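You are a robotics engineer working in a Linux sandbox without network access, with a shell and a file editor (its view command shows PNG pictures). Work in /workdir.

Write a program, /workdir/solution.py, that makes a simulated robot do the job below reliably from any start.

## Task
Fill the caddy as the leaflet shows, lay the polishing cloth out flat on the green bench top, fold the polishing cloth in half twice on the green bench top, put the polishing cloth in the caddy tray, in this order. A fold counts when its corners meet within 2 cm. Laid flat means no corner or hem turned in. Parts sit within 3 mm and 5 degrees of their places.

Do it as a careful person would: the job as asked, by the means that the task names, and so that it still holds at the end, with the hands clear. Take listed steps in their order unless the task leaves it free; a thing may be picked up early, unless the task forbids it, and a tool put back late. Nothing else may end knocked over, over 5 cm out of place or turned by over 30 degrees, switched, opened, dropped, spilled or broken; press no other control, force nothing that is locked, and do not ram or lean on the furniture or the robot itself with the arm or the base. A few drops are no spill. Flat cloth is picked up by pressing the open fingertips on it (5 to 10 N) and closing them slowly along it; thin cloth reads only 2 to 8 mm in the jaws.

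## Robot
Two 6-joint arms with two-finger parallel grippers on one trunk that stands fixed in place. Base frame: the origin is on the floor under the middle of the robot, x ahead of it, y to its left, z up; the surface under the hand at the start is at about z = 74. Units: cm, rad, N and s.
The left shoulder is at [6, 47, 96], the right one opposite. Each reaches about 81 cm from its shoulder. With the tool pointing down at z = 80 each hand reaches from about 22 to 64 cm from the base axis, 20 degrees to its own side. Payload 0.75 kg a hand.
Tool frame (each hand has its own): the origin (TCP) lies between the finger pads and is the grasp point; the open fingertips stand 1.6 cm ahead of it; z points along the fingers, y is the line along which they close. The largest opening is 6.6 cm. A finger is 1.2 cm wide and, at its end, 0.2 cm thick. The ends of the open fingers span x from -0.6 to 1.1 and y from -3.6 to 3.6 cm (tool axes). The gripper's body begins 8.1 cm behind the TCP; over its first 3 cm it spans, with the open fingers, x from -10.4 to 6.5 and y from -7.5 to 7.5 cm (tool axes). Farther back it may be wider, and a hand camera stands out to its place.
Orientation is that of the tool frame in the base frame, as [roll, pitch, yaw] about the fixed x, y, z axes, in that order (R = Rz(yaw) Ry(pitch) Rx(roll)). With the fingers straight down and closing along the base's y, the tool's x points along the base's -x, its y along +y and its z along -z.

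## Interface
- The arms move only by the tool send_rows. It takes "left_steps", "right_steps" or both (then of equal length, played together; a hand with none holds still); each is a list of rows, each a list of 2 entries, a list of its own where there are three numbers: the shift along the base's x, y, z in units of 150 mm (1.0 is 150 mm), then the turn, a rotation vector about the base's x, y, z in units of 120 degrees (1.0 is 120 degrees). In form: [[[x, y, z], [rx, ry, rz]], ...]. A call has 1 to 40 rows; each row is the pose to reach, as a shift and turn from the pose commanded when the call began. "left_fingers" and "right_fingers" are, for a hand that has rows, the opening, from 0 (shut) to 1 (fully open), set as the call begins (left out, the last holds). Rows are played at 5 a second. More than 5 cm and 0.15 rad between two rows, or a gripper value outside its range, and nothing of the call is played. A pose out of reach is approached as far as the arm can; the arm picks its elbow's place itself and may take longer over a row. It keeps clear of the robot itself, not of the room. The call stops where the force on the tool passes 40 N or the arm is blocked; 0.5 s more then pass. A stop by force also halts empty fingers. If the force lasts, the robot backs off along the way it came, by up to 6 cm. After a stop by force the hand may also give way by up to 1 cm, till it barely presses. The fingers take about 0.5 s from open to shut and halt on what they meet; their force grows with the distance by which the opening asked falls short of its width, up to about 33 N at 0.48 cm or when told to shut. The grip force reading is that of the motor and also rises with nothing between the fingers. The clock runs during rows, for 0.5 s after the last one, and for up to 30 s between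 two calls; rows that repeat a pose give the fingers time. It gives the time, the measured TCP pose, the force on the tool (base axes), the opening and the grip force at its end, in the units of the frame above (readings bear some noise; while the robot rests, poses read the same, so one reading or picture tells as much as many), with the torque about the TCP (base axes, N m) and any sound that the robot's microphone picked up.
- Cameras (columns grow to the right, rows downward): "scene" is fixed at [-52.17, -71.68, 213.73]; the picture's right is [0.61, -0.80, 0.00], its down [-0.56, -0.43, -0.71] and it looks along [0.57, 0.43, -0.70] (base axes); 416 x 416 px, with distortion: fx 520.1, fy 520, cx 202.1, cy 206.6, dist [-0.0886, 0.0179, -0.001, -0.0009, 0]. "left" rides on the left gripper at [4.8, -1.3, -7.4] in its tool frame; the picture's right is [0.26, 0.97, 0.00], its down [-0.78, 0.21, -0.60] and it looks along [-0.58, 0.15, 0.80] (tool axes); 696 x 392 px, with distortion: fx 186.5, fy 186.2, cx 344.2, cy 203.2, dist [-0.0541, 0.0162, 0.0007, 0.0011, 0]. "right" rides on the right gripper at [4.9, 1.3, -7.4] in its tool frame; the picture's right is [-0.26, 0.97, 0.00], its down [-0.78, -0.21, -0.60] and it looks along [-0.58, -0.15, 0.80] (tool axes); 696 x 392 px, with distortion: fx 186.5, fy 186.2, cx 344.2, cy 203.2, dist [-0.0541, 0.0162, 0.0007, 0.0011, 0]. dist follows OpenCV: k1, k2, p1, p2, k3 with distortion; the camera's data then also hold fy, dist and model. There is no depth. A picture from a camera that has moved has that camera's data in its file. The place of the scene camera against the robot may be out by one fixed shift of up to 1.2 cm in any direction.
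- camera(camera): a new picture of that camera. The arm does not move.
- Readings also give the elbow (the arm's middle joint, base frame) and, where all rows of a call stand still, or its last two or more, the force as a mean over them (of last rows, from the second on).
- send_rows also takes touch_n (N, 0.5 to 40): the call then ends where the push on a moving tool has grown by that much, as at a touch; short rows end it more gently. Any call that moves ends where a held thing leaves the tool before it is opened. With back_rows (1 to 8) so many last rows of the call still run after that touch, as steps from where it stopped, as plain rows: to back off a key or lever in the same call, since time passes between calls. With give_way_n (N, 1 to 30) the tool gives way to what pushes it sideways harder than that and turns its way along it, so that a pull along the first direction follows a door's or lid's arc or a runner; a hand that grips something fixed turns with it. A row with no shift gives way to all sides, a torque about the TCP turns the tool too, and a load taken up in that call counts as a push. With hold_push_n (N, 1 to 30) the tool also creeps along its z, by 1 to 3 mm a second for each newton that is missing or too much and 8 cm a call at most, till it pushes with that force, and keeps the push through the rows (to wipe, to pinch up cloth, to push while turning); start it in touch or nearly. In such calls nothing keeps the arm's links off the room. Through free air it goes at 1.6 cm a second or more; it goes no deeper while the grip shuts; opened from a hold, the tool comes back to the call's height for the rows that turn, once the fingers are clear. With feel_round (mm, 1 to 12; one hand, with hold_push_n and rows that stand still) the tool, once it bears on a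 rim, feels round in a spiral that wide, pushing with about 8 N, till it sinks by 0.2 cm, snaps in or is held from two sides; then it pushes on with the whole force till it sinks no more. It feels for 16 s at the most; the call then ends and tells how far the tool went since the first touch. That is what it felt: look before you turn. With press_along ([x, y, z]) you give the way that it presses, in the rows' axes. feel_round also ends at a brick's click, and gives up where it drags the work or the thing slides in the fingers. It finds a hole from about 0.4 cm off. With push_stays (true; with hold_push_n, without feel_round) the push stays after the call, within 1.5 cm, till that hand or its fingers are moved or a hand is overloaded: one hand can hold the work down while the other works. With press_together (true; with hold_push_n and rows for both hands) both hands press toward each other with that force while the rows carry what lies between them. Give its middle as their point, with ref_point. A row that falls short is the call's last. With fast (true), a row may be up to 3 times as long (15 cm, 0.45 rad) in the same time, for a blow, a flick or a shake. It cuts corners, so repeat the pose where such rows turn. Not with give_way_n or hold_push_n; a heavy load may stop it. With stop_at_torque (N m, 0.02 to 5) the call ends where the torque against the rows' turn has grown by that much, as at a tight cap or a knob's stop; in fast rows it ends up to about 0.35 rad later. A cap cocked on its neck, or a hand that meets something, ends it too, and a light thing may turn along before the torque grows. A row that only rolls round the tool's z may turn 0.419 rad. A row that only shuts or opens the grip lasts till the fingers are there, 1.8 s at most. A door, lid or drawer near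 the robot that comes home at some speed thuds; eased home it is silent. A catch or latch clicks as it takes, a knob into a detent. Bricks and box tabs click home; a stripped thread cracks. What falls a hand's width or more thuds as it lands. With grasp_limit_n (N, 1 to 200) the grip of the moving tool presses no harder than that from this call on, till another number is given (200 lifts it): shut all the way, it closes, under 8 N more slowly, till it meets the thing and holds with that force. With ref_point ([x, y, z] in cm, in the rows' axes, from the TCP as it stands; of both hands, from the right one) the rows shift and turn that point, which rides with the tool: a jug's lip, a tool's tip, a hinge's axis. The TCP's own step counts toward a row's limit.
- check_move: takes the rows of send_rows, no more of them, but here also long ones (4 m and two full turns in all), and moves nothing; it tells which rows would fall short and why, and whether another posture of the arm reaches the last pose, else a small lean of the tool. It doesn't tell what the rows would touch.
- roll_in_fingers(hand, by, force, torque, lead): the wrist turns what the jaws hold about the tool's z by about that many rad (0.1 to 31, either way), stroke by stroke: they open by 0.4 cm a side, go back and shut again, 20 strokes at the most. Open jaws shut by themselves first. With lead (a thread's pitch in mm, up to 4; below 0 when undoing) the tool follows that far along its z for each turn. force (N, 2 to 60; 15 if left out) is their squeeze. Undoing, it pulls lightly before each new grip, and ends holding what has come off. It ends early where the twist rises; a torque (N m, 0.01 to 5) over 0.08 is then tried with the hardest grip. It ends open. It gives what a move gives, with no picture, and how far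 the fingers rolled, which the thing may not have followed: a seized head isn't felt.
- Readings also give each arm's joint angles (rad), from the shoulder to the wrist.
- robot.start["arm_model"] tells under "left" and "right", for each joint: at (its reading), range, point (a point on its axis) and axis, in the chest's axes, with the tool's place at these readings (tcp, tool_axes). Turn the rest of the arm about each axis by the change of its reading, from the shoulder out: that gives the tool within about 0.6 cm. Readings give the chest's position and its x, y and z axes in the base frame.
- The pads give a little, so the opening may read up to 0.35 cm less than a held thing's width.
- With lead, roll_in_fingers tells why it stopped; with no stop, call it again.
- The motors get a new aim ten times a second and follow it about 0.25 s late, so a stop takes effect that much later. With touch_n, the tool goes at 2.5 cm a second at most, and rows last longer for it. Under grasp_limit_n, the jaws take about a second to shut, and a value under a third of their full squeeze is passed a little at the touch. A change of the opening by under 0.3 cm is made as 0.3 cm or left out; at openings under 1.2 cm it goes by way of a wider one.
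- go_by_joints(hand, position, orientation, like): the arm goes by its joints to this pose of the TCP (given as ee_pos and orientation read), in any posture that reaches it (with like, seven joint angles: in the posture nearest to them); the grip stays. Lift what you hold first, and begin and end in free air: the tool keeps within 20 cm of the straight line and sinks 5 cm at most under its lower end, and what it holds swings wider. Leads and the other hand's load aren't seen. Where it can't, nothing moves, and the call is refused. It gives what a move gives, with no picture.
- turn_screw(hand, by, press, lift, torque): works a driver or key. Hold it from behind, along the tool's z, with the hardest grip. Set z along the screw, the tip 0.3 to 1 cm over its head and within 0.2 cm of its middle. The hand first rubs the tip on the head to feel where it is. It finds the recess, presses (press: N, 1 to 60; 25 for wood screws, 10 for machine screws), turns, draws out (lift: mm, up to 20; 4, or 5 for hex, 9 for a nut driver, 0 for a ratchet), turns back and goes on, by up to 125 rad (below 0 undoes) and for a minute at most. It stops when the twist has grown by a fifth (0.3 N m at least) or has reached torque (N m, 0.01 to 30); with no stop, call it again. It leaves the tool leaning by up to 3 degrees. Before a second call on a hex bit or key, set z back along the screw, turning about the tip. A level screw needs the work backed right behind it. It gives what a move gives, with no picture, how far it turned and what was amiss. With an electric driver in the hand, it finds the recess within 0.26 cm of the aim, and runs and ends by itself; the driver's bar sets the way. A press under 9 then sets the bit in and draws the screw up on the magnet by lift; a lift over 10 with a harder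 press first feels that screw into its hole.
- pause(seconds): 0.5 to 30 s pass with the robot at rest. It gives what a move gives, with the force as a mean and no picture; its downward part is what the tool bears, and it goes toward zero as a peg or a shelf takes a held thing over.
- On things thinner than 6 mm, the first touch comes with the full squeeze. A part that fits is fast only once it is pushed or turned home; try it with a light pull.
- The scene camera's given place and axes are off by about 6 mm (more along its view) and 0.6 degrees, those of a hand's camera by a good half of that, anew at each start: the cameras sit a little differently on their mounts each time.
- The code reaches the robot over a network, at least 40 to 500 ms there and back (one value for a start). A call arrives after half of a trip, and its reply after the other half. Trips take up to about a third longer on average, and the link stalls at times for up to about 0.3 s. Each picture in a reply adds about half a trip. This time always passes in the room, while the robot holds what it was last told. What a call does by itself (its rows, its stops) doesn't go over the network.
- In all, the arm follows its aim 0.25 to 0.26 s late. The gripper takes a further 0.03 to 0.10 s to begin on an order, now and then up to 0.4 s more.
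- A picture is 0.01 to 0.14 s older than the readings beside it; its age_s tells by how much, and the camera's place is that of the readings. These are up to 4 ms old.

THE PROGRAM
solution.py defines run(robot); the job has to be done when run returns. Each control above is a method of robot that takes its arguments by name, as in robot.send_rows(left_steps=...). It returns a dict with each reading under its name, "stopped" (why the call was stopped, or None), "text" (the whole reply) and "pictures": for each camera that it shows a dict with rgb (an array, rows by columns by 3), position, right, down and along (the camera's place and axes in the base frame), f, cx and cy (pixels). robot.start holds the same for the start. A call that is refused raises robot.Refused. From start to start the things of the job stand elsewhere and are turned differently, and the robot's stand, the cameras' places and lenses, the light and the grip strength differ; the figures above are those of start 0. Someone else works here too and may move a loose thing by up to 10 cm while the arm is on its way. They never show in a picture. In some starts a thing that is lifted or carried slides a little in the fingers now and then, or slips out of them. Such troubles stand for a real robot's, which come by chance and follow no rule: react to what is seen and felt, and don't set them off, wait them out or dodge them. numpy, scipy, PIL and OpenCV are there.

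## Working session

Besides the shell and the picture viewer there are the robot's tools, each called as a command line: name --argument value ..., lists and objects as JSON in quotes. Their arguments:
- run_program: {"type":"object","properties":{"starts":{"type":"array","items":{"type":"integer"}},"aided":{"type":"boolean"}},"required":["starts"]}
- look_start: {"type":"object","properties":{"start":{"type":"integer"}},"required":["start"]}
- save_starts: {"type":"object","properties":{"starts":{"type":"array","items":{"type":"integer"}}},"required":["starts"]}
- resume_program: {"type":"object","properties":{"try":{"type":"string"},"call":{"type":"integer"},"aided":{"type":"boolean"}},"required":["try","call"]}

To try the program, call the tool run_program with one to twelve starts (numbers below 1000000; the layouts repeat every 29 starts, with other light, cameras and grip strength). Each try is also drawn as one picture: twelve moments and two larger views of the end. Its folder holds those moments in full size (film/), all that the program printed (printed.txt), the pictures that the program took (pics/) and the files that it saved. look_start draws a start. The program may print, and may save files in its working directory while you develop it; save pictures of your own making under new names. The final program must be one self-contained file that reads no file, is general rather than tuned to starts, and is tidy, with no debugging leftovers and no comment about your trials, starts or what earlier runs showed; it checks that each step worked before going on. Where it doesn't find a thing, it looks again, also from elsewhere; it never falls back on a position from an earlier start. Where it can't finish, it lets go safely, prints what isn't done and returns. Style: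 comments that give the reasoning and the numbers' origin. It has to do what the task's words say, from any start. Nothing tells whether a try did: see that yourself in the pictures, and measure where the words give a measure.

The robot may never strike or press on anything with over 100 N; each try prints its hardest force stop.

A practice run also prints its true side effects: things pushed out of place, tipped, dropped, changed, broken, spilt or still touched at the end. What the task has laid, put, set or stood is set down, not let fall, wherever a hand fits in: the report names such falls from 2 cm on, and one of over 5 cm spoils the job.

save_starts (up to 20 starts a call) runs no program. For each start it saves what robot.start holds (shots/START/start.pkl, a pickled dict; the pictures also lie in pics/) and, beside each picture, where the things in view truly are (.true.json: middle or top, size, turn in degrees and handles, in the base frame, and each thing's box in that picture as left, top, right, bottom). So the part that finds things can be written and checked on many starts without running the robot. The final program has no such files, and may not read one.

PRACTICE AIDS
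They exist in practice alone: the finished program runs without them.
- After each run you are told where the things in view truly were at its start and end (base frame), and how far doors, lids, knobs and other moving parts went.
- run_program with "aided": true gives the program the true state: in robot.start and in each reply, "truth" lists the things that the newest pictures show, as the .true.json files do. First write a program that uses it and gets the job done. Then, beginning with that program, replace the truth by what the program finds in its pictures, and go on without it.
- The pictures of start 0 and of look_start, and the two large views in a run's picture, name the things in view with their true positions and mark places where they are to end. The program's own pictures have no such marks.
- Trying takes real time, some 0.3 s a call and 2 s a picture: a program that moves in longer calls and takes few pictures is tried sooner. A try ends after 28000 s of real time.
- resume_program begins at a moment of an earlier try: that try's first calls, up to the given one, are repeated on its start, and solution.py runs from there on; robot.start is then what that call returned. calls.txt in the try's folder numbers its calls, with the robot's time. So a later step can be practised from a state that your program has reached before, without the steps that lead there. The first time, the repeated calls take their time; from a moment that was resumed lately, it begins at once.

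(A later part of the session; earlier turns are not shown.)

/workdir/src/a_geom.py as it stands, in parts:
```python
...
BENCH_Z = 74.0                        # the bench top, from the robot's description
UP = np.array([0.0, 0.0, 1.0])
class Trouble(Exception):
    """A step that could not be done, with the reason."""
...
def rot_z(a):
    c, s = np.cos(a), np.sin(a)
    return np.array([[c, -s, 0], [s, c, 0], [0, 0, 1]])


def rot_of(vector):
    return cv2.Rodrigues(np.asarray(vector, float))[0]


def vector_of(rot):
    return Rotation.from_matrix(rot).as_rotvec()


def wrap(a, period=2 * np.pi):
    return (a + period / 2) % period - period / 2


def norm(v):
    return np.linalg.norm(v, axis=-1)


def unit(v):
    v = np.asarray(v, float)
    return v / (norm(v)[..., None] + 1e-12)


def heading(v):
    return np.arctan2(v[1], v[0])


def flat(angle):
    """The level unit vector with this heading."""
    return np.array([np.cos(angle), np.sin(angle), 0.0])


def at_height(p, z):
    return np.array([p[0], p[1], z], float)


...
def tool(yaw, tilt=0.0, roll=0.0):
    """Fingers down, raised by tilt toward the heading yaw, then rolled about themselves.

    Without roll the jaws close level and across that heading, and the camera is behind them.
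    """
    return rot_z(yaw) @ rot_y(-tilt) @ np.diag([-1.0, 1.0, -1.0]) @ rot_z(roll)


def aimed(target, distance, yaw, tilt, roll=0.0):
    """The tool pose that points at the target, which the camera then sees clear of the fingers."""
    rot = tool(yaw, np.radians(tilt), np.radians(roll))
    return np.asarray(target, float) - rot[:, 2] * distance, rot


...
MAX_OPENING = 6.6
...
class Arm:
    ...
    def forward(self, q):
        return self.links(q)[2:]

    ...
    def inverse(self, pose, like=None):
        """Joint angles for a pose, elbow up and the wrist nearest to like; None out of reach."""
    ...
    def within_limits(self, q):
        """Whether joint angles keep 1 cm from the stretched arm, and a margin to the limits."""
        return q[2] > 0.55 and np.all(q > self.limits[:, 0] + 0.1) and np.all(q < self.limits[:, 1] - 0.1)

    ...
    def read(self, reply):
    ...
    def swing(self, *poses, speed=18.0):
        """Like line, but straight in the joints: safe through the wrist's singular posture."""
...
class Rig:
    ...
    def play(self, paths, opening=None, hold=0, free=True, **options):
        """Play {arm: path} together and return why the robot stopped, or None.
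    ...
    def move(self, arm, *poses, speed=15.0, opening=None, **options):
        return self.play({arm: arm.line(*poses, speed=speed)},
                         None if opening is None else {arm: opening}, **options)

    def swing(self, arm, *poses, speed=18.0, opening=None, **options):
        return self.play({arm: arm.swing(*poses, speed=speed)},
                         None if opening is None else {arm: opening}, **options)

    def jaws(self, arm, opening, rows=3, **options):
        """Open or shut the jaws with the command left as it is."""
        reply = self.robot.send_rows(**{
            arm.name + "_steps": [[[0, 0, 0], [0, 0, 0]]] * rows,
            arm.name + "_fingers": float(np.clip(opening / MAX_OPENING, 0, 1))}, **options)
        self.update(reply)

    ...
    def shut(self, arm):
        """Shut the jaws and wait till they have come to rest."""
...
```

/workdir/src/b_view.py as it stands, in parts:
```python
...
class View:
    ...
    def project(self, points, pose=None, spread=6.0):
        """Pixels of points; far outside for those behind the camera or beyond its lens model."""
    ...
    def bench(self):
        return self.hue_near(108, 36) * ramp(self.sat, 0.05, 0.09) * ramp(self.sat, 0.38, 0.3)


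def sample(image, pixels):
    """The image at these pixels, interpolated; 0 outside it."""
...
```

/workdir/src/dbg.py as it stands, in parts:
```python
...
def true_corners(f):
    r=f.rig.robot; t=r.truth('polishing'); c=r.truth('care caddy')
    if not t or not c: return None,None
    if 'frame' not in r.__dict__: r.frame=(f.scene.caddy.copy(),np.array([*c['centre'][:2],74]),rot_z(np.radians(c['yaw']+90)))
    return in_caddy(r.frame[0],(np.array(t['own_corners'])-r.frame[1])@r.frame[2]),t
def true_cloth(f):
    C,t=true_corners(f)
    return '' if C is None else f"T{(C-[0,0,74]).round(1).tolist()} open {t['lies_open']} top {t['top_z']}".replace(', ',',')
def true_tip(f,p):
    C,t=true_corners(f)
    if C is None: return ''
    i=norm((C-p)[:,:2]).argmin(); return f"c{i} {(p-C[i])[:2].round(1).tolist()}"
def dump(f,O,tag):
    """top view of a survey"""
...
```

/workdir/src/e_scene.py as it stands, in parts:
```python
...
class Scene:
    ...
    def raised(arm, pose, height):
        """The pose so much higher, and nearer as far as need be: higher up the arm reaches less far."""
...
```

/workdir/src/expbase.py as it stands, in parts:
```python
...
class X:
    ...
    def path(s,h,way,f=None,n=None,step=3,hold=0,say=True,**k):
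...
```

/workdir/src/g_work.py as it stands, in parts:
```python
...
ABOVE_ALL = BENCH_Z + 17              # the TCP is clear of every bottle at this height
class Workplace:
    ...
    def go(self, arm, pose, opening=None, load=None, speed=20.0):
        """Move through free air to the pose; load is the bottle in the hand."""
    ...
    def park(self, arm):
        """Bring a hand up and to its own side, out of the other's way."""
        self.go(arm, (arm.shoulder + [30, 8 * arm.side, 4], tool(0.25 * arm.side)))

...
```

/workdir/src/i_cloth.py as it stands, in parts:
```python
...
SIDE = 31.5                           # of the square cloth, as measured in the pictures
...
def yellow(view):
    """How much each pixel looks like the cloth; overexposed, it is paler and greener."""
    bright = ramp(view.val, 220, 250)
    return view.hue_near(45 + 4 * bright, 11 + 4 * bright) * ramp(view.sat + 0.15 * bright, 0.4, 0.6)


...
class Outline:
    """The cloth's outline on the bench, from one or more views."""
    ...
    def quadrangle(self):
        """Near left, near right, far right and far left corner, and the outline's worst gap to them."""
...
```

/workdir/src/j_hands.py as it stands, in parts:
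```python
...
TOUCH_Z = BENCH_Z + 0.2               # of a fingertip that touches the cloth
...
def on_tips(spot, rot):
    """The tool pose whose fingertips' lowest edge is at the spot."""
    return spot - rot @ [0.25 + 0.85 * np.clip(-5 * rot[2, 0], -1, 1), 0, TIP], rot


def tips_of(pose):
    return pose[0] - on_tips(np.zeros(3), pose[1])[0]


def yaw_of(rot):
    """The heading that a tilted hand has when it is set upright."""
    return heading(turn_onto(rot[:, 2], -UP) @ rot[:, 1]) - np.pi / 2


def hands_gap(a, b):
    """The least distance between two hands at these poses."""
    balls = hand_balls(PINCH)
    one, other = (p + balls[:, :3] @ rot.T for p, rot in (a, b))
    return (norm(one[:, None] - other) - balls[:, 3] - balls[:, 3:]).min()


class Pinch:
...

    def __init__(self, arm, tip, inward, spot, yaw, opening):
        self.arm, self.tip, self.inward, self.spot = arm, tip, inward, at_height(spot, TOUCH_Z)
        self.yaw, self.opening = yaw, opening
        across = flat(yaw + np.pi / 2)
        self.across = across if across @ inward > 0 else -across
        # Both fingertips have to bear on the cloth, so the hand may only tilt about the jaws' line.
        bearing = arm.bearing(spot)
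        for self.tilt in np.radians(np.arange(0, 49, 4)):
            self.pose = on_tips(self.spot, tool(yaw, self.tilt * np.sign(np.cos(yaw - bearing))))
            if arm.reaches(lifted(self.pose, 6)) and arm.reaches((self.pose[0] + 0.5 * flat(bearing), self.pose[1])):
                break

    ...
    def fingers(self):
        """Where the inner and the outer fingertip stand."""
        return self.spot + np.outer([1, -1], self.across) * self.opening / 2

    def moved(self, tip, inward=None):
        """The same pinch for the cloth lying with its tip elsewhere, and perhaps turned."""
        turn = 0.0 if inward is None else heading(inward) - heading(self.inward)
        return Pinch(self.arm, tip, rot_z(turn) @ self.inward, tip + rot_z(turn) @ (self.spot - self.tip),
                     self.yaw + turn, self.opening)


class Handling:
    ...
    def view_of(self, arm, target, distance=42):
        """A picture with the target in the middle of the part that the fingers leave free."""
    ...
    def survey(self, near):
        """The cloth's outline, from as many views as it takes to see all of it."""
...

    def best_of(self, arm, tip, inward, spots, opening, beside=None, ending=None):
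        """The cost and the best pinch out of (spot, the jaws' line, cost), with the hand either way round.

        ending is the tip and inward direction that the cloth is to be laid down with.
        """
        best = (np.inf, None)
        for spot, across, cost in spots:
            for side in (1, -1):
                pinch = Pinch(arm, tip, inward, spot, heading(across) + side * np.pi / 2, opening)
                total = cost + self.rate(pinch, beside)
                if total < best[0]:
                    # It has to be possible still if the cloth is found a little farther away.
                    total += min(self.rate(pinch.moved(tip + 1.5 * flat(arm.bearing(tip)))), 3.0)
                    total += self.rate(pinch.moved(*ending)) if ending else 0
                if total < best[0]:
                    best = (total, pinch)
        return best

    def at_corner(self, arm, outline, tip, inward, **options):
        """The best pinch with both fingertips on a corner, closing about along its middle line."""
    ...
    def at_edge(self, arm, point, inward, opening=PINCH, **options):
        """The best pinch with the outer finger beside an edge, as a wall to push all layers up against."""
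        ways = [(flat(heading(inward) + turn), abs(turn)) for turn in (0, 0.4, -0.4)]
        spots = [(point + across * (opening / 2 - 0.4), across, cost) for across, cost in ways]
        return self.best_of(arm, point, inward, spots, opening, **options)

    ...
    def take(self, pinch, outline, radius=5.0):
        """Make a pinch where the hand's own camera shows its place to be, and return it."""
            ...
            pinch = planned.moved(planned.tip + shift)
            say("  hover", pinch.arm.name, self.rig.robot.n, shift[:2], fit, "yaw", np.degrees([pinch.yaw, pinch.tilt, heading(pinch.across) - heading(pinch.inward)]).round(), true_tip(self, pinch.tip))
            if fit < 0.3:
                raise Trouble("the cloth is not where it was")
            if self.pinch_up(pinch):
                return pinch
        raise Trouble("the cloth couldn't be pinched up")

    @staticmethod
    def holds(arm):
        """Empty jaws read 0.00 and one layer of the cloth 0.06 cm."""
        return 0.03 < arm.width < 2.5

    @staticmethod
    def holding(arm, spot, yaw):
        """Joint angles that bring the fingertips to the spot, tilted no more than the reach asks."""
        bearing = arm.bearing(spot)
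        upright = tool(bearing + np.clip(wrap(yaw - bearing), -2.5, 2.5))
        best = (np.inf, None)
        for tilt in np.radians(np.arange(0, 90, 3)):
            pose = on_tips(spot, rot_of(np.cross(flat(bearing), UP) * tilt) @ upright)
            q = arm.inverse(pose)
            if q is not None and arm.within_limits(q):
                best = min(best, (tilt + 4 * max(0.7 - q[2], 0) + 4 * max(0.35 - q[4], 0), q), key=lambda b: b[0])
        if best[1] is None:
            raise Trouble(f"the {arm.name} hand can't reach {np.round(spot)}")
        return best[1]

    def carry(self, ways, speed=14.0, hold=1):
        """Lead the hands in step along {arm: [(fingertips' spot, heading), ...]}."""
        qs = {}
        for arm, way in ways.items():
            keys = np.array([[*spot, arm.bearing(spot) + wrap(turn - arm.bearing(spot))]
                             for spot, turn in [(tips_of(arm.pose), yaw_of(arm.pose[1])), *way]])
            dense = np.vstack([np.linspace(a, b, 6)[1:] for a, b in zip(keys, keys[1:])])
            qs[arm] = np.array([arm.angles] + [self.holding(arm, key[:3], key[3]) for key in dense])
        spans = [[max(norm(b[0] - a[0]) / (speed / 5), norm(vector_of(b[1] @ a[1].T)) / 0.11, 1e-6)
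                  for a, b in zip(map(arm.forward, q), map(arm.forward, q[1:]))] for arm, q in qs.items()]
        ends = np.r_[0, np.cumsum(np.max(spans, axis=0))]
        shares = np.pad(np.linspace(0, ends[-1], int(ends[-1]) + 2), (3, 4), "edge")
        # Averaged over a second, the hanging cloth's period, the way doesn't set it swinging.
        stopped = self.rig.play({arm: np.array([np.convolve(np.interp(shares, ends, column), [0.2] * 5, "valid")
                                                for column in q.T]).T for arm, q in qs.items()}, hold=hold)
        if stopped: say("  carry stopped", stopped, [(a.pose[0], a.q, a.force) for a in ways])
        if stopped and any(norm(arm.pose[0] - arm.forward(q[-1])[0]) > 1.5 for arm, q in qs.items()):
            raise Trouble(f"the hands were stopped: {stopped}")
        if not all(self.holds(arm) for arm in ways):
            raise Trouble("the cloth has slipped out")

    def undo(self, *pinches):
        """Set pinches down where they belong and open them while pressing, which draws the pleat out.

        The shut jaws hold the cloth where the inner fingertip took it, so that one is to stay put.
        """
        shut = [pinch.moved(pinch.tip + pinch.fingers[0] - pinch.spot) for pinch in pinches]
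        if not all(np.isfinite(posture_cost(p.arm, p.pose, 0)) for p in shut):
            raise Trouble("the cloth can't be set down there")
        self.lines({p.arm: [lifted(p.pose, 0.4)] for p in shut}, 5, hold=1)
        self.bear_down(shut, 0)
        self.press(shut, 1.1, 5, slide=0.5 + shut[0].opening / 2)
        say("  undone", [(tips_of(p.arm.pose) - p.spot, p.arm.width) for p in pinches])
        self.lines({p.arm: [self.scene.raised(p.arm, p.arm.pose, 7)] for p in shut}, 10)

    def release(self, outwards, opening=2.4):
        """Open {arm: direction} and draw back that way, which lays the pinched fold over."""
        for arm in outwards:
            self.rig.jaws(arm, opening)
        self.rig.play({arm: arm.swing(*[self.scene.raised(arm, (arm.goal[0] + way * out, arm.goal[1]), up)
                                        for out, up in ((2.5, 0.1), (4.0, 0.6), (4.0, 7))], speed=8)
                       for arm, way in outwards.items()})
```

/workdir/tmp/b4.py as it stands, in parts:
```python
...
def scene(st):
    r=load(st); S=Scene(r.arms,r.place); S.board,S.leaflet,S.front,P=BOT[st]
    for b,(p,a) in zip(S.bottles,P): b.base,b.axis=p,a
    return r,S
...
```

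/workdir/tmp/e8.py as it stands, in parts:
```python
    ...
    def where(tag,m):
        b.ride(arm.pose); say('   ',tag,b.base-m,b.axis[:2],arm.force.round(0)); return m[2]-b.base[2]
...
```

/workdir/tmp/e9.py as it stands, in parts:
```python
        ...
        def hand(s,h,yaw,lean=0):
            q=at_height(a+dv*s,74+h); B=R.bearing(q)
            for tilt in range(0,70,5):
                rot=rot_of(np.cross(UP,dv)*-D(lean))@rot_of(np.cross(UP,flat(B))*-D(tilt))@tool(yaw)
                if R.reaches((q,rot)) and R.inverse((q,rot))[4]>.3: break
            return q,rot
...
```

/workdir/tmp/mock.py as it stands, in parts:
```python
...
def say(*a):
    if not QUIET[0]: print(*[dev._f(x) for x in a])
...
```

```bash
cd /workdir
cp src/k_spread.py old/k_spread_v2.py; cp src/l_fold.py old/l_fold_v2.py; cp src/j_hands.py old/j_hands_v2.py
cat >> src/i_cloth.py <<'E'


class Hanging:
    """The cloth hanging from a point, as views from several sides show it."""

    def __init__(self, views, top):
        steps = np.arange(-14, 14.1, 0.4)
        self.heights = np.arange(BENCH_Z + 6, top[2] - 8, 0.4)
        self.cells = np.stack(np.meshgrid(top[0] + steps, top[1] + steps, self.heights, indexing="ij"), -1)
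        self.gaps = 0                 # how far each cell lies outside the views' outlines, in sum
        for view in views:
            pixels = view.project(self.cells)
            labels = cv2.connectedComponents(np.uint8(yellow(view) * view.free > 0.5))[1]
            plumb = sample(np.float32(labels), pixels[25:46:2, 25:46:2].round())
            counts = np.bincount(plumb.astype(int).ravel(), minlength=2)[1:]
            if counts.max() < 200:
                raise Trouble("the hanging cloth was not seen")
            outside = ~np.isin(labels, 1 + np.flatnonzero(counts > 0.2 * counts.max()))
            distance = sample(cv2.distanceTransform(np.uint8(outside), cv2.DIST_L2, 5) - 500, pixels) + 500
            self.gaps = self.gaps + distance * ((self.cells - view.pose[0]) @ view.pose[1][:, 2]) / view.focal[0]
        # The cloth sways between the views, so a cell need not lie inside all outlines.
        self.tip = self.cells.reshape(-1, 3)[(self.cells[..., 2] + 0.8 * self.gaps).argmin()]
        self.length = top[2] - self.tip[2]

    def section(self, height, radius=np.inf):
        """The cells that the cloth may fill at this height over its tip, within a radius of it."""
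        level = np.abs(self.heights - self.tip[2] - height).argmin()
        cells = self.cells[:, :, level]
        gaps = np.where(norm((cells - self.tip)[..., :2]) < radius, self.gaps[:, :, level], np.inf)
        return cells[gaps < gaps.min() + 0.2]
E
python3 - <<'E'
import re
p='/workdir/src/j_hands.py'; s=open(p).read()
# Pinch gets a least tilt
s=s.replace('''    def __init__(self, arm, tip, inward, spot, yaw, opening):
        self.arm, self.tip, self.inward, self.spot = arm, tip, inward, at_height(spot, TOUCH_Z)
        self.yaw, self.opening = yaw, opening''','''    def __init__(self, arm, tip, inward, spot, yaw, opening, lean=0.0):
        self.arm, self.tip, self.inward, self.spot = arm, tip, inward, at_height(spot, TOUCH_Z)
        self.yaw, self.opening, self.lean = yaw, opening, lean''')
s=s.replace("for self.tilt in np.radians(np.arange(0, 49, 4)):","for self.tilt in np.arange(lean, 0.85, 0.07):")
s=s.replace("self.yaw + turn, self.opening)","self.yaw + turn, self.opening, self.lean)")
a=s.index("    @staticmethod\n    def holding("); b=s.index("    def undo(")
s=s[:a]+'''    @staticmethod
    def holding(arm, spot, yaw, lean):
        """Joint angles that bring the fingertips to the spot, tilted by lean or as the reach asks."""
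        bearing = arm.bearing(spot)
        upright = tool(bearing + np.clip(wrap(yaw - bearing), -2.7, 2.7))
        best = (np.inf, None)
        for tilt in np.arange(lean, 1.9, 0.05):
            pose = on_tips(spot, rot_of(np.cross(flat(bearing), UP) * tilt) @ upright)
            q = arm.inverse(pose)
            if q is not None and arm.within_limits(q):
                best = min(best, (tilt + 4 * max(0.7 - q[2], 0), q), key=lambda b: b[0])
        if best[1] is None:
            raise Trouble(f"the {arm.name} hand can't reach {np.round(spot)}")
        return best[1]

    def carry(self, ways, speed=14.0, hold=1, lean=0.0):
        """Lead the hands in step along {arm: [(fingertips' spot, heading), ...]}."""
        qs = {}
        for arm, way in ways.items():
            keys = np.array([[*spot, arm.bearing(spot) + wrap(turn - arm.bearing(spot)), lean]
                             for spot, turn in [(tips_of(arm.pose), yaw_of(arm.pose[1])), *way]])
            keys[0, 4] = np.arccos(np.clip(-arm.pose[1][2, 2], -1, 1))
            dense = np.vstack([np.linspace(a, b, 9)[1:] for a, b in zip(keys, keys[1:])])
            qs[arm] = np.array([arm.angles] + [self.holding(arm, key[:3], *key[3:]) for key in dense])
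        spans = [[max(norm(b[0] - a[0]) / (speed / 5), norm(vector_of(b[1] @ a[1].T)) / 0.11, 1e-6)
                  for a, b in zip(map(arm.forward, q), map(arm.forward, q[1:]))] for arm, q in qs.items()]
        ends = np.r_[0, np.cumsum(np.max(spans, axis=0))]
        shares = np.pad(np.linspace(0, ends[-1], int(ends[-1]) + 2), (3, 4), "edge")
        # Averaged over a second, the hanging cloth's period, the way doesn't set it swinging.
        paths = {arm: np.array([np.convolve(np.interp(shares, ends, column), [0.2] * 5, "valid")
                                for column in q.T]).T for arm, q in qs.items()}
        for _ in range(3):
            stopped = self.rig.play(paths, hold=hold)
            if stopped: say("  carry stopped", stopped, [(a.pose[0], a.q, a.force) for a in ways])
            if stopped != "out of reach":
                break
            # A row that falls short ends its call, but the way can be taken up from there.
            done = sum(norm((path - arm.angles)[:, [0, 1, 2, 4]]) for arm, path in paths.items()).argmin()
            paths = {arm: path[min(done + 1, len(path) - 1):] for arm, path in paths.items()}
        if stopped and any(norm(arm.pose[0] - arm.forward(q[-1])[0]) > 1.5 for arm, q in qs.items()):
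            raise Trouble(f"the hands were stopped: {stopped}")
        if not all(self.holds(arm) for arm in ways):
            raise Trouble("the cloth has slipped out")

'''+s[b:]
s=s.replace("def best_of(self, arm, tip, inward, spots, opening, beside=None, ending=None):","def best_of(self, arm, tip, inward, spots, opening, beside=None, ending=None):")
open(p,'w').write(s)
E
cat > src/k_spread.py <<'E'


# ---------------------------------------------------------------- spreading the cloth

NEAR_X = 27.0                         # where the spread cloth's near edge is to lie
AHEAD = np.array([1.0, 0.0, 0.0])
HANG = np.array([37.0, 0.0, 130.0])   # from here the cloth hangs within both hands' reach


def toward(degrees):
    return flat(np.radians(degrees))


class Spreading(Handling):
    """Lays the cloth out flat.

    Whatever hangs lowest is a corner, so the left hand takes that. With a second hold on a fold
    beside it, one of its hems hangs free; drawn out on the bench, that ends in the next corner,
    which the right hand pinches up. From these two the cloth hangs open.
    """

    def __init__(self, work):
        super().__init__(work)
        # The cloth's left edge: clear of the caddy, and where both hands reach it.
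        self.edge = min(self.scene.caddy[1] - 15, 3.0)
        self.near = np.array([48, self.scene.caddy[1] - 53, BENCH_Z])
        self.endings = [(self.spot(NEAR_X, 0, 0.1), toward(-45)), (self.spot(NEAR_X, SIDE, 0.1), toward(45))]

    def spot(self, x, across, height):
        """A point so far to the right of the cloth's left edge and so high over the bench."""
        return np.array([x, self.edge - across, BENCH_Z + height])

    def look(self, tag=""):
        self.work.park(self.left)
        outline = self.survey(self.near)
        self.near = outline.middle
        corners, gap = outline.quadrangle()  # say(
        dump(self, outline, tag); say("LOOK", tag, self.rig.robot.n, self.rig.robot.t, len(outline.views), round(outline.area / SIDE ** 2, 3), norm(corners - np.roll(corners, 1, 0)), round(float(gap), 2), true_cloth(self))
        return outline

    def hang_up(self, outline):
        """The right hand takes the cloth by its edge, away from what may be corners, and lifts it."""
        tips = np.array([tip for _, tip, _, _ in outline.corners()[:4]] + [outline.middle])
        options = [(cost - 0.2 * min(norm(tips - outline.points[i]).min(), 6), pinch)
                   for i in range(0, len(outline.points), 8) if not outline.hidden[i]
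                   for cost, pinch in [self.at_edge(self.right, outline.points[i], outline.inward(i), 5.0)] if pinch]
        if not options:
            raise Trouble("the right hand doesn't reach the cloth")
        pinch = self.take(min(options, key=lambda option: option[0])[1], outline, 8.0)
        self.carry({self.right: [(at_height(0.8 * pinch.spot + 0.2 * HANG, 108), pinch.yaw),
                                 (HANG, self.right.bearing(HANG))]}, 18)

    def go_round(self, arm, turn):
        """Move the level, open hand on an arc round the hanging cloth, to point at it from there."""
        now = wrap(heading(arm.pose[1][:, 2]) - arm.bearing(HANG))
        turns = np.linspace(now, turn, 2 + int(abs(turn - now) / 0.2))[1:]
        self.rig.move(arm, *[aimed(at_height(HANG, 94), 18, arm.bearing(HANG) + t, 90) for t in turns], speed=25, hold=2)

    def look_round(self, arm):
        """The cloth hanging from the other hand, seen from straight on and from both sides."""
        self.work.go(arm, aimed(at_height(HANG, 94), 18, arm.bearing(HANG), 90), opening=MAX_OPENING)
        views = [self.rig.look(arm)]
        for side in (-1, 1):
            self.go_round(arm, side * arm.side * np.pi / 4)
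            views.append(self.rig.look(arm))
        hanging = Hanging(views, HANG)
        say("HANG", arm.name, self.rig.robot.n, self.rig.robot.t, hanging.length, hanging.tip, true_cloth(self))
        return hanging

    def grip(self, arm, point, yaw, deeper=()):
        """Shut the level jaws on the hanging cloth, and deeper in while they find nothing."""
        self.go_round(arm, yaw - arm.bearing(HANG))
        # Low down the wrist has to clear the robot's platform, higher up its straight posture.
        poses = [aimed(point, -depth, yaw, 75 + 1.2 * (point[2] - 88)) for depth in (-9, 0, *deeper)]
        self.rig.move(arm, poses[0])
        for pose in poses[1:]:
            self.rig.move(arm, pose, opening=MAX_OPENING, speed=10, hold=2)
            self.rig.shut(arm)
            say("  grip", arm.name, self.rig.robot.n, np.degrees(yaw).round(), arm.pose[0], arm.pose[0] - pose[0], arm.width, true_near(self, arm))
            if self.holds(arm):
                self.rig.move(arm, (pose[0], rot_z(arm.bearing(pose[0]) - yaw) @ pose[1]))
                return True
            self.rig.jaws(arm, MAX_OPENING)
        self.rig.move(arm, poses[0])
        self.go_round(arm, 0)
        return False

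    def pass_on(self, arm, hanging):
        """The hand takes the cloth by its lowest tip and lifts that, as the other one lets go."""
        tail = hanging.section(3.0, 5)
        yaw = min(arm.bearing(HANG) + np.radians([45, -45]), key=lambda a: np.ptp(tail @ flat(a + np.pi / 2)))
        if not self.grip(arm, hanging.section(1.6, 3).mean(0), yaw):
            return False
        other = self.left if arm is self.right else self.right
        # The old hold goes down and to its side first, so that the cloth doesn't fall far.
        apart = min(0.8 * hanging.length, 24) * unit([0, other.side, -0.4])
        yaw = arm.bearing(HANG) + ROLL * arm.side
        self.carry({arm: [(at_height(HANG, 110), arm.bearing(HANG))],
                    other: [(at_height(HANG, 110) + apart, other.bearing(HANG))]})
        self.rig.jaws(other, MAX_OPENING)
        self.rig.swing(other, (other.pose[0] - 12 * flat(other.bearing(HANG)) + 3 * UP, other.pose[1]))
        self.carry({arm: [(HANG, yaw)]}, 12, hold=3)
        return True

    def take_fold(self, hanging):
        """The right hand takes the fold that stands out most, just above the side corners."""
        height = SIDE * (np.sqrt(2) - 1) + 2.5
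        cells, options = hanging.section(height), []
        for yaw in self.right.bearing(HANG) + np.radians([45, -45]):
            depth, aside = cells @ flat(yaw), flat(yaw + np.pi / 2)
            front = cells[depth < depth.min() + 0.7]
            options.append((np.ptp(front @ aside) + 0.3 * np.ptp(cells @ aside), yaw, front.mean(0)))
        say("  folds", options)
        _, yaw, point = min(options, key=lambda option: option[0])
        return self.grip(self.right, point, yaw, deeper=(1.3, 2.6, 3.9))

    def raise_both(self, ends, yaws):
        """Lift both hands to their ends; the line between them turns on the way up."""
        starts = np.array([tips_of(arm.pose) for arm in self.rig.arms])
        lines = [(pair[1] - pair[0]) * [1, 1, 0] for pair in (starts, ends)]
        turn = wrap(heading(lines[1]) - heading(lines[0]))
        ways = {}
        for arm, start, end, yaw, side in zip(self.rig.arms, starts, ends, yaws, (-1, 1)):
            first = wrap(yaw_of(arm.pose[1]) - arm.bearing(start)) + arm.bearing(start)
            last = wrap(yaw - arm.bearing(end)) + arm.bearing(end)
            ways[arm] = []
            for share, rise in ((0, 0.25), (0.15, 0.55), (0.55, 0.85), (1, 1)):
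                middle = (1 - share) * starts.mean(0) + share * np.mean(ends, axis=0)
                half = flat(heading(lines[0]) + turn * share) * (norm(np.array(lines)) @ [1 - share, share]) / 2
                ways[arm].append((at_height(middle + side * half, start[2] + rise * (end[2] - start[2])),
                                  first + (last - first) * share))
        self.carry(ways, 16, hold=3)
        say("  hang", np.degrees(yaws).round(), norm(lines[1]), true_cloth(self))

    def find_neighbour(self):
        """Draw the cloth out away from the robot, and pinch the corner that trails."""
        line, way = toward(-80), toward(10)
        starts = [self.spot(24, 8, 0) + line * span for span in (0, norm(self.left.pose[0] - self.right.pose[0]))]
        yaws = np.radians([-80, 100])
        self.carry({arm: [(start + way * 4 + UP * 32, yaw), (start + UP * 27, yaw)]
                    for arm, start, yaw in zip(self.rig.arms, starts, yaws)}, hold=3)
        say("  hang", norm(starts[1] - starts[0]), true_cloth(self)); self.rig.look()  # say(
        # The left hand stays above the bottles; only the trailing corner has to lie on the bench.
        self.carry({arm: [(start + way * along + UP * height, yaw) for along, height in ((2, 21), (11, 16), (22, 11))]
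                    for arm, start, yaw in zip(self.rig.arms, starts, yaws)})
        say("  drawn", true_cloth(self))
        self.carry({self.right: [(starts[1] + way * 29 - line * 2.5 + UP * 2, yaws[1])]}, 10)
        self.release({self.right: way})
        grip = tips_of(self.left.pose)
        outline = Outline([self.view_of(self.right, self.spot(37, 20, 0), 28)], self.scene)
        outline.views = [self.rig.last_view]; dump(self, outline, "apex"); say("APEX", self.rig.robot.n, true_cloth(self))
        options = []
        for doubt, tip, inward, i in outline.corners()[:5]:
            # The hem from the neighbour runs straight to the left hand.
            askew = abs(wrap(heading(outline.points[(i - 28) % len(outline.points)] - tip) - heading(grip - tip) - 0.1))
            doubt += 1.5 * askew + 0.25 * abs(norm(grip - tip) - 27)
            say("   tip", tip[:2], doubt, askew, norm(grip - tip), true_tip(self, tip))
            if doubt < 3.5:
                cost, pinch = self.at_corner(self.right, outline, tip, inward, ending=self.endings[1])
                if pinch and hands_gap(pinch.pose, self.left.pose) > 2:
                    options.append((doubt + 0.3 * cost, pinch))
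        return self.take(min(options, key=lambda option: option[0])[1], outline) if options else None

    def lay_flat(self, pinch):
        """Let the cloth hang from two corners and draw it out toward the robot.

        pinch is the right hand's, or None if it has taken its corner in the air.
        """
        laid = pinch and pinch.moved(*self.endings[1])
        holds = [self.spot(NEAR_X + 1.6, 1.6, 0), at_height(laid.fingers[0], BENCH_Z) if laid else self.spot(NEAR_X + 1.2, SIDE - 2.5, 0)]
        yaws = [LEFT_YAW, laid.yaw if laid else np.pi / 2]
        length = SIDE - 1.5
        ends = [hold + AHEAD * (length + 3) + UP * (length + 3) for hold in holds]
        if pinch:
            self.raise_both(ends, yaws)
        else:
            self.carry({arm: [(end, yaw)] for arm, end, yaw in zip(self.rig.arms, ends, yaws)}, hold=3)
        self.rig.look(); self.rig.look(self.left)  # say(
        stations = [(length + 2.5, length), (length - 6, length - 4), (12, 11), (3, 4.5), (0.3, 2.5), (0, 1.0)]
        self.carry({arm: [(hold + AHEAD * along + UP * height, yaw) for along, height in stations]
                    for arm, hold, yaw in zip(self.rig.arms, holds, yaws)}, 11)
        say("  laid", true_cloth(self)); self.rig.look(self.left)  # say(
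        if laid:
            self.undo(laid)
        self.release({self.left: toward(135)} | ({} if laid else {self.right: -AHEAD}))
        self.near = self.spot(NEAR_X + 14, SIDE / 2, 0)

    def open_out(self, outline):
        """One attempt to get from any heap to the flat cloth."""
        self.hang_up(outline)
        free = self.left
        for _ in range(9):
            hanging = self.look_round(free)
            # Only from a corner, and untangled, does it hang almost as long as its diagonal.
            if free is self.left or hanging.length < SIDE * np.sqrt(2) - 6:
                if self.pass_on(free, hanging):
                    free = self.right if free is self.left else self.left
            elif self.take_fold(hanging):
                # A single layer at that height is the next corner itself.
                if self.right.width < 0.11:
                    return self.lay_flat(None)
                pinch = self.find_neighbour()
                if pinch:
                    return self.lay_flat(pinch)
                self.work.park(self.right)
                self.carry({self.left: [(HANG - 20 * UP, self.left.bearing(HANG)), (HANG, self.left.bearing(HANG) + ROLL)]}, hold=3)
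        raise Trouble("two neighbouring corners were not found")

    def let_go(self):
        """After a mishap: lower what is still held onto the bench, open the jaws and rise."""
        for arm in (self.right, self.left):
            if self.holds(arm) and arm.grip > 1.5:
                p = tips_of(arm.pose)
                spot = np.array([np.clip(p[0], 35, 45), min(p[1], self.edge - 12), BENCH_Z + 3])
                try:
                    self.carry({arm: [(at_height(spot, np.clip(p[2], spot[2], 118)), arm.bearing(spot)), (spot, arm.bearing(spot))]})
                except Trouble:
                    pass
            self.rig.jaws(arm, 4.0)
            if arm.pose[0][2] < ABOVE_ALL:
                self.rig.swing(arm, self.scene.raised(arm, arm.pose, ABOVE_ALL - arm.pose[0][2]), speed=12)
            self.work.park(arm)
ROLL, LEFT_YAW = 0.0, np.radians(-45)  # say(
E
cat >> src/dbg.py <<'E'
def true_near(f,arm):
    C,t=true_corners(f)
    if C is None: return ''
    p,R=arm.pose; i=norm(C-p).argmin(); return f"c{i} in tool {((C[i]-p)@R).round(1).tolist()}"
E
cat tmp/mock.py; cat src/f_plan.py | sed -n '/^def posture_cost/,/^$/p'; sed -n '125,150p' runs/016_start431/calls.txt | cut -c1-150
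```

```text
import sys; sys.path.insert(0,'/workdir/tmp')
from dev import *
os.makedirs('/tmp/mock',exist_ok=True); os.chdir('/tmp/mock')
import dev
exec(open('/workdir/src/dbg.py').read(),dev.__dict__)
from dev import *
QUIET=[False]
def say(*a):
    if not QUIET[0]: print(*[dev._f(x) for x in a])
dev.say=say
class Mock:
    Refused=RuntimeError
    def __init__(s):
        s.start=START0; s.arms={n:Arm(n,START0) for n in('left','right')}; s.t=0; s.poly=None; s.minq4=9; s.on=None; s.w={'left':6.6,'right':6.6}; s.scene=None; s.gap=99
    def reply(s):
        r=dict(stopped=None,text='',time_s=s.t,truth=[dict(name='care caddy',centre=[44.3,s.scene.caddy[1],75],yaw=-90),dict(name='polishing',own_corners=s.poly[:4].tolist(),lies_open=1,top_z=74)] if s.poly is not None else [])
        for n,a in s.arms.items():
            p,R=a.pose; r.update({n+'_ee_pos':p,n+'_orientation':Rotation.from_matrix(R).as_euler('xyz'),n+'_joint angles':np.insert(a.q,2,0),n+'_gripper_width':s.w[n],n+'_grip_force':20,n+'_force':[0,0,9]})
        return r
    def send_rows(s,**k):
        for n,a in s.arms.items():
            if n+'_fingers' in k: s.w[n]=k[n+'_fingers']*6.6 or (.2 if a.pose[0][2]<79 or s.w[n]==.2 else 0)
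            if n+'_steps' in k:
                p,R=a.pose; assert len(k[n+'_steps'])<=40
                for d,r in k[n+'_steps']:
                    q=a.inverse((p+np.array(d)*15,rot_of(np.array(r)*D(120))@R),a.q)
                    if q is None: print('  MOCK unreachable',n,p+np.array(d)*15); continue
                    if np.abs(q-a.q).max()>.45: print('  MOCK jump',n,a.q,q,a.pose[0])
                    if abs(q[5])>3: print('  MOCK q5',n,q)
                    a.q=q
                    if s.scene:
                        b=hand_balls(s.w[n]); g=s.scene.clearance([a.pose],b[b[:,2]<-3])[0]
                        if g<1: print('  MOCK gap',n,round(g,1),a.pose[0])
                        A=[x.pose[0]+b[:,:3]@x.pose[1].T for x in s.arms.values()]; g=(norm(A[0][:,None]-A[1])-b[:,3]-b[:,3:]).min()
                        if g<1: print('  MOCK hands',round(g,1),a.pose[0])
                rows=len(k[n+'_steps'])
        s.t+=rows/5+.7; return s.reply()
    def camera(s,camera):
        pic=dict(START0['pictures'][camera])
        if camera!='scene':
            a=s.arms[camera]; a.width=s.w[camera]; v=View(pic,a); im=np.zeros((392,696,3),np.uint8); im[:]=(130,150,125)
            u=v.project(np.linspace(s.poly,np.roll(s.poly,-1,0),30).transpose(1,0,2).reshape(-1,3),spread=30); u=u[u[:,0]>-9e3]
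            if len(u): cv2.fillPoly(im,[(u*16).astype(np.int32)],(235,180,40),cv2.LINE_AA,4)
            pic['rgb']=im
        return dict(pictures={camera:pic})
def poly(*p): return np.c_[np.array(p,float),np.full(len(p),74.1)]
def rect(x0,x1,y0,y1): return poly((x0,y0),(x0,y1),(x1,y1),(x1,y0))
def setup(cy):
    m=Mock(); w=Workplace(Spy(m))
    for a in w.rig.arms: a.friction*=0
    w.scene=m.scene=Scene(w.rig.arms,np.array([44.3,cy,0])); w.scene.front=24.8; w.scene.leaflet=np.array([67,cy,0.])
    for b in w.scene.bottles: b.base,b.axis=w.scene.hole(b),UP
    w.park(w.right); return m,w,Folding(w)
def hooked(m,F,name,after):
    f=getattr(F,name)
    def g(*a,**k):
        r=f(*a,**k); after(*a); return r
    setattr(F,name,g)
if __name__=='__main__':
  for cy in map(int,sys.argv[1:]):
    print('=====',cy); m,w,F=setup(cy); e=F.edge
    def apex(ways):
        if list(ways)==[F.right] and m.w['left']==.2: m.poly=poly((34,e-25),(50,e-38),(57,e-30),(48,e-2))
    hooked(m,F,'release',apex)
    for P in (poly((47,cy-42),(40,cy-49),(38,cy-58),(50,cy-63),(56,cy-53),(53,cy-48)), poly((32,e-4),(37,e-19),(60,e-32),(64,e-29),(61,e-15),(46,e+.5)),poly((36,e-8),(41,e-23),(60,e-32),(65,e-29),(64,e-19),(50,e-3.5)),poly((28,e),(28,e-31),(59,e-31),(59,e-6),(52,e))):
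        m.poly=P; t=time.time(); O=F.look('x'); t1=time.time(); F.spread_more(O,0); print('cpu',t1-t,time.time()-t1)
    F.release=lambda *a:Handling.release(F,*a)
    m.poly=rect(27,58.5,e,e-31.5); O=F.look('f'); F.fold_once(O,O.quadrangle()[0])
    m.poly=rect(29.3,45,e,e-31.5); O=F.look('1'); C=O.quadrangle()[0]; F.fold_again(O,C,6); F.flip(O,C)
    for P in (rect(27.5,43.3,e,e-16),rect(29.3,45,e-2,e-18)):
        m.poly=P; O=F.look('2'); F.put_in_tray(O,O.quadrangle()[0]); print(m.t)
def posture_cost(arm, pose, rise):
    """How awkward it is to come down on a pose from so high above it; infinite if it can't be done.

125 281.2 s send_rows
126 283.9 s send_rows
127 284.0 s camera
128 286.3 s send_rows
129 286.3 s camera
130 290.1 s send_rows
131 290.1 s camera
132 292.0 s send_rows
133 292.9 s send_rows
134 293.9 s send_rows
135 295.7 s send_rows
136 298.1 s send_rows
137 299.1 s send_rows
138 300.8 s send_rows
139 305.2 s send_rows
140 305.3 s camera
141 309.4 s send_rows
142 310.8 s send_rows
143 313.0 s send_rows
144 314.4 s send_rows
145 317.4 s send_rows
146 317.4 s camera
147 321.7 s send_rows
148 326.9 s send_rows
149 327.0 s camera
150 328.9 s send_rows
```

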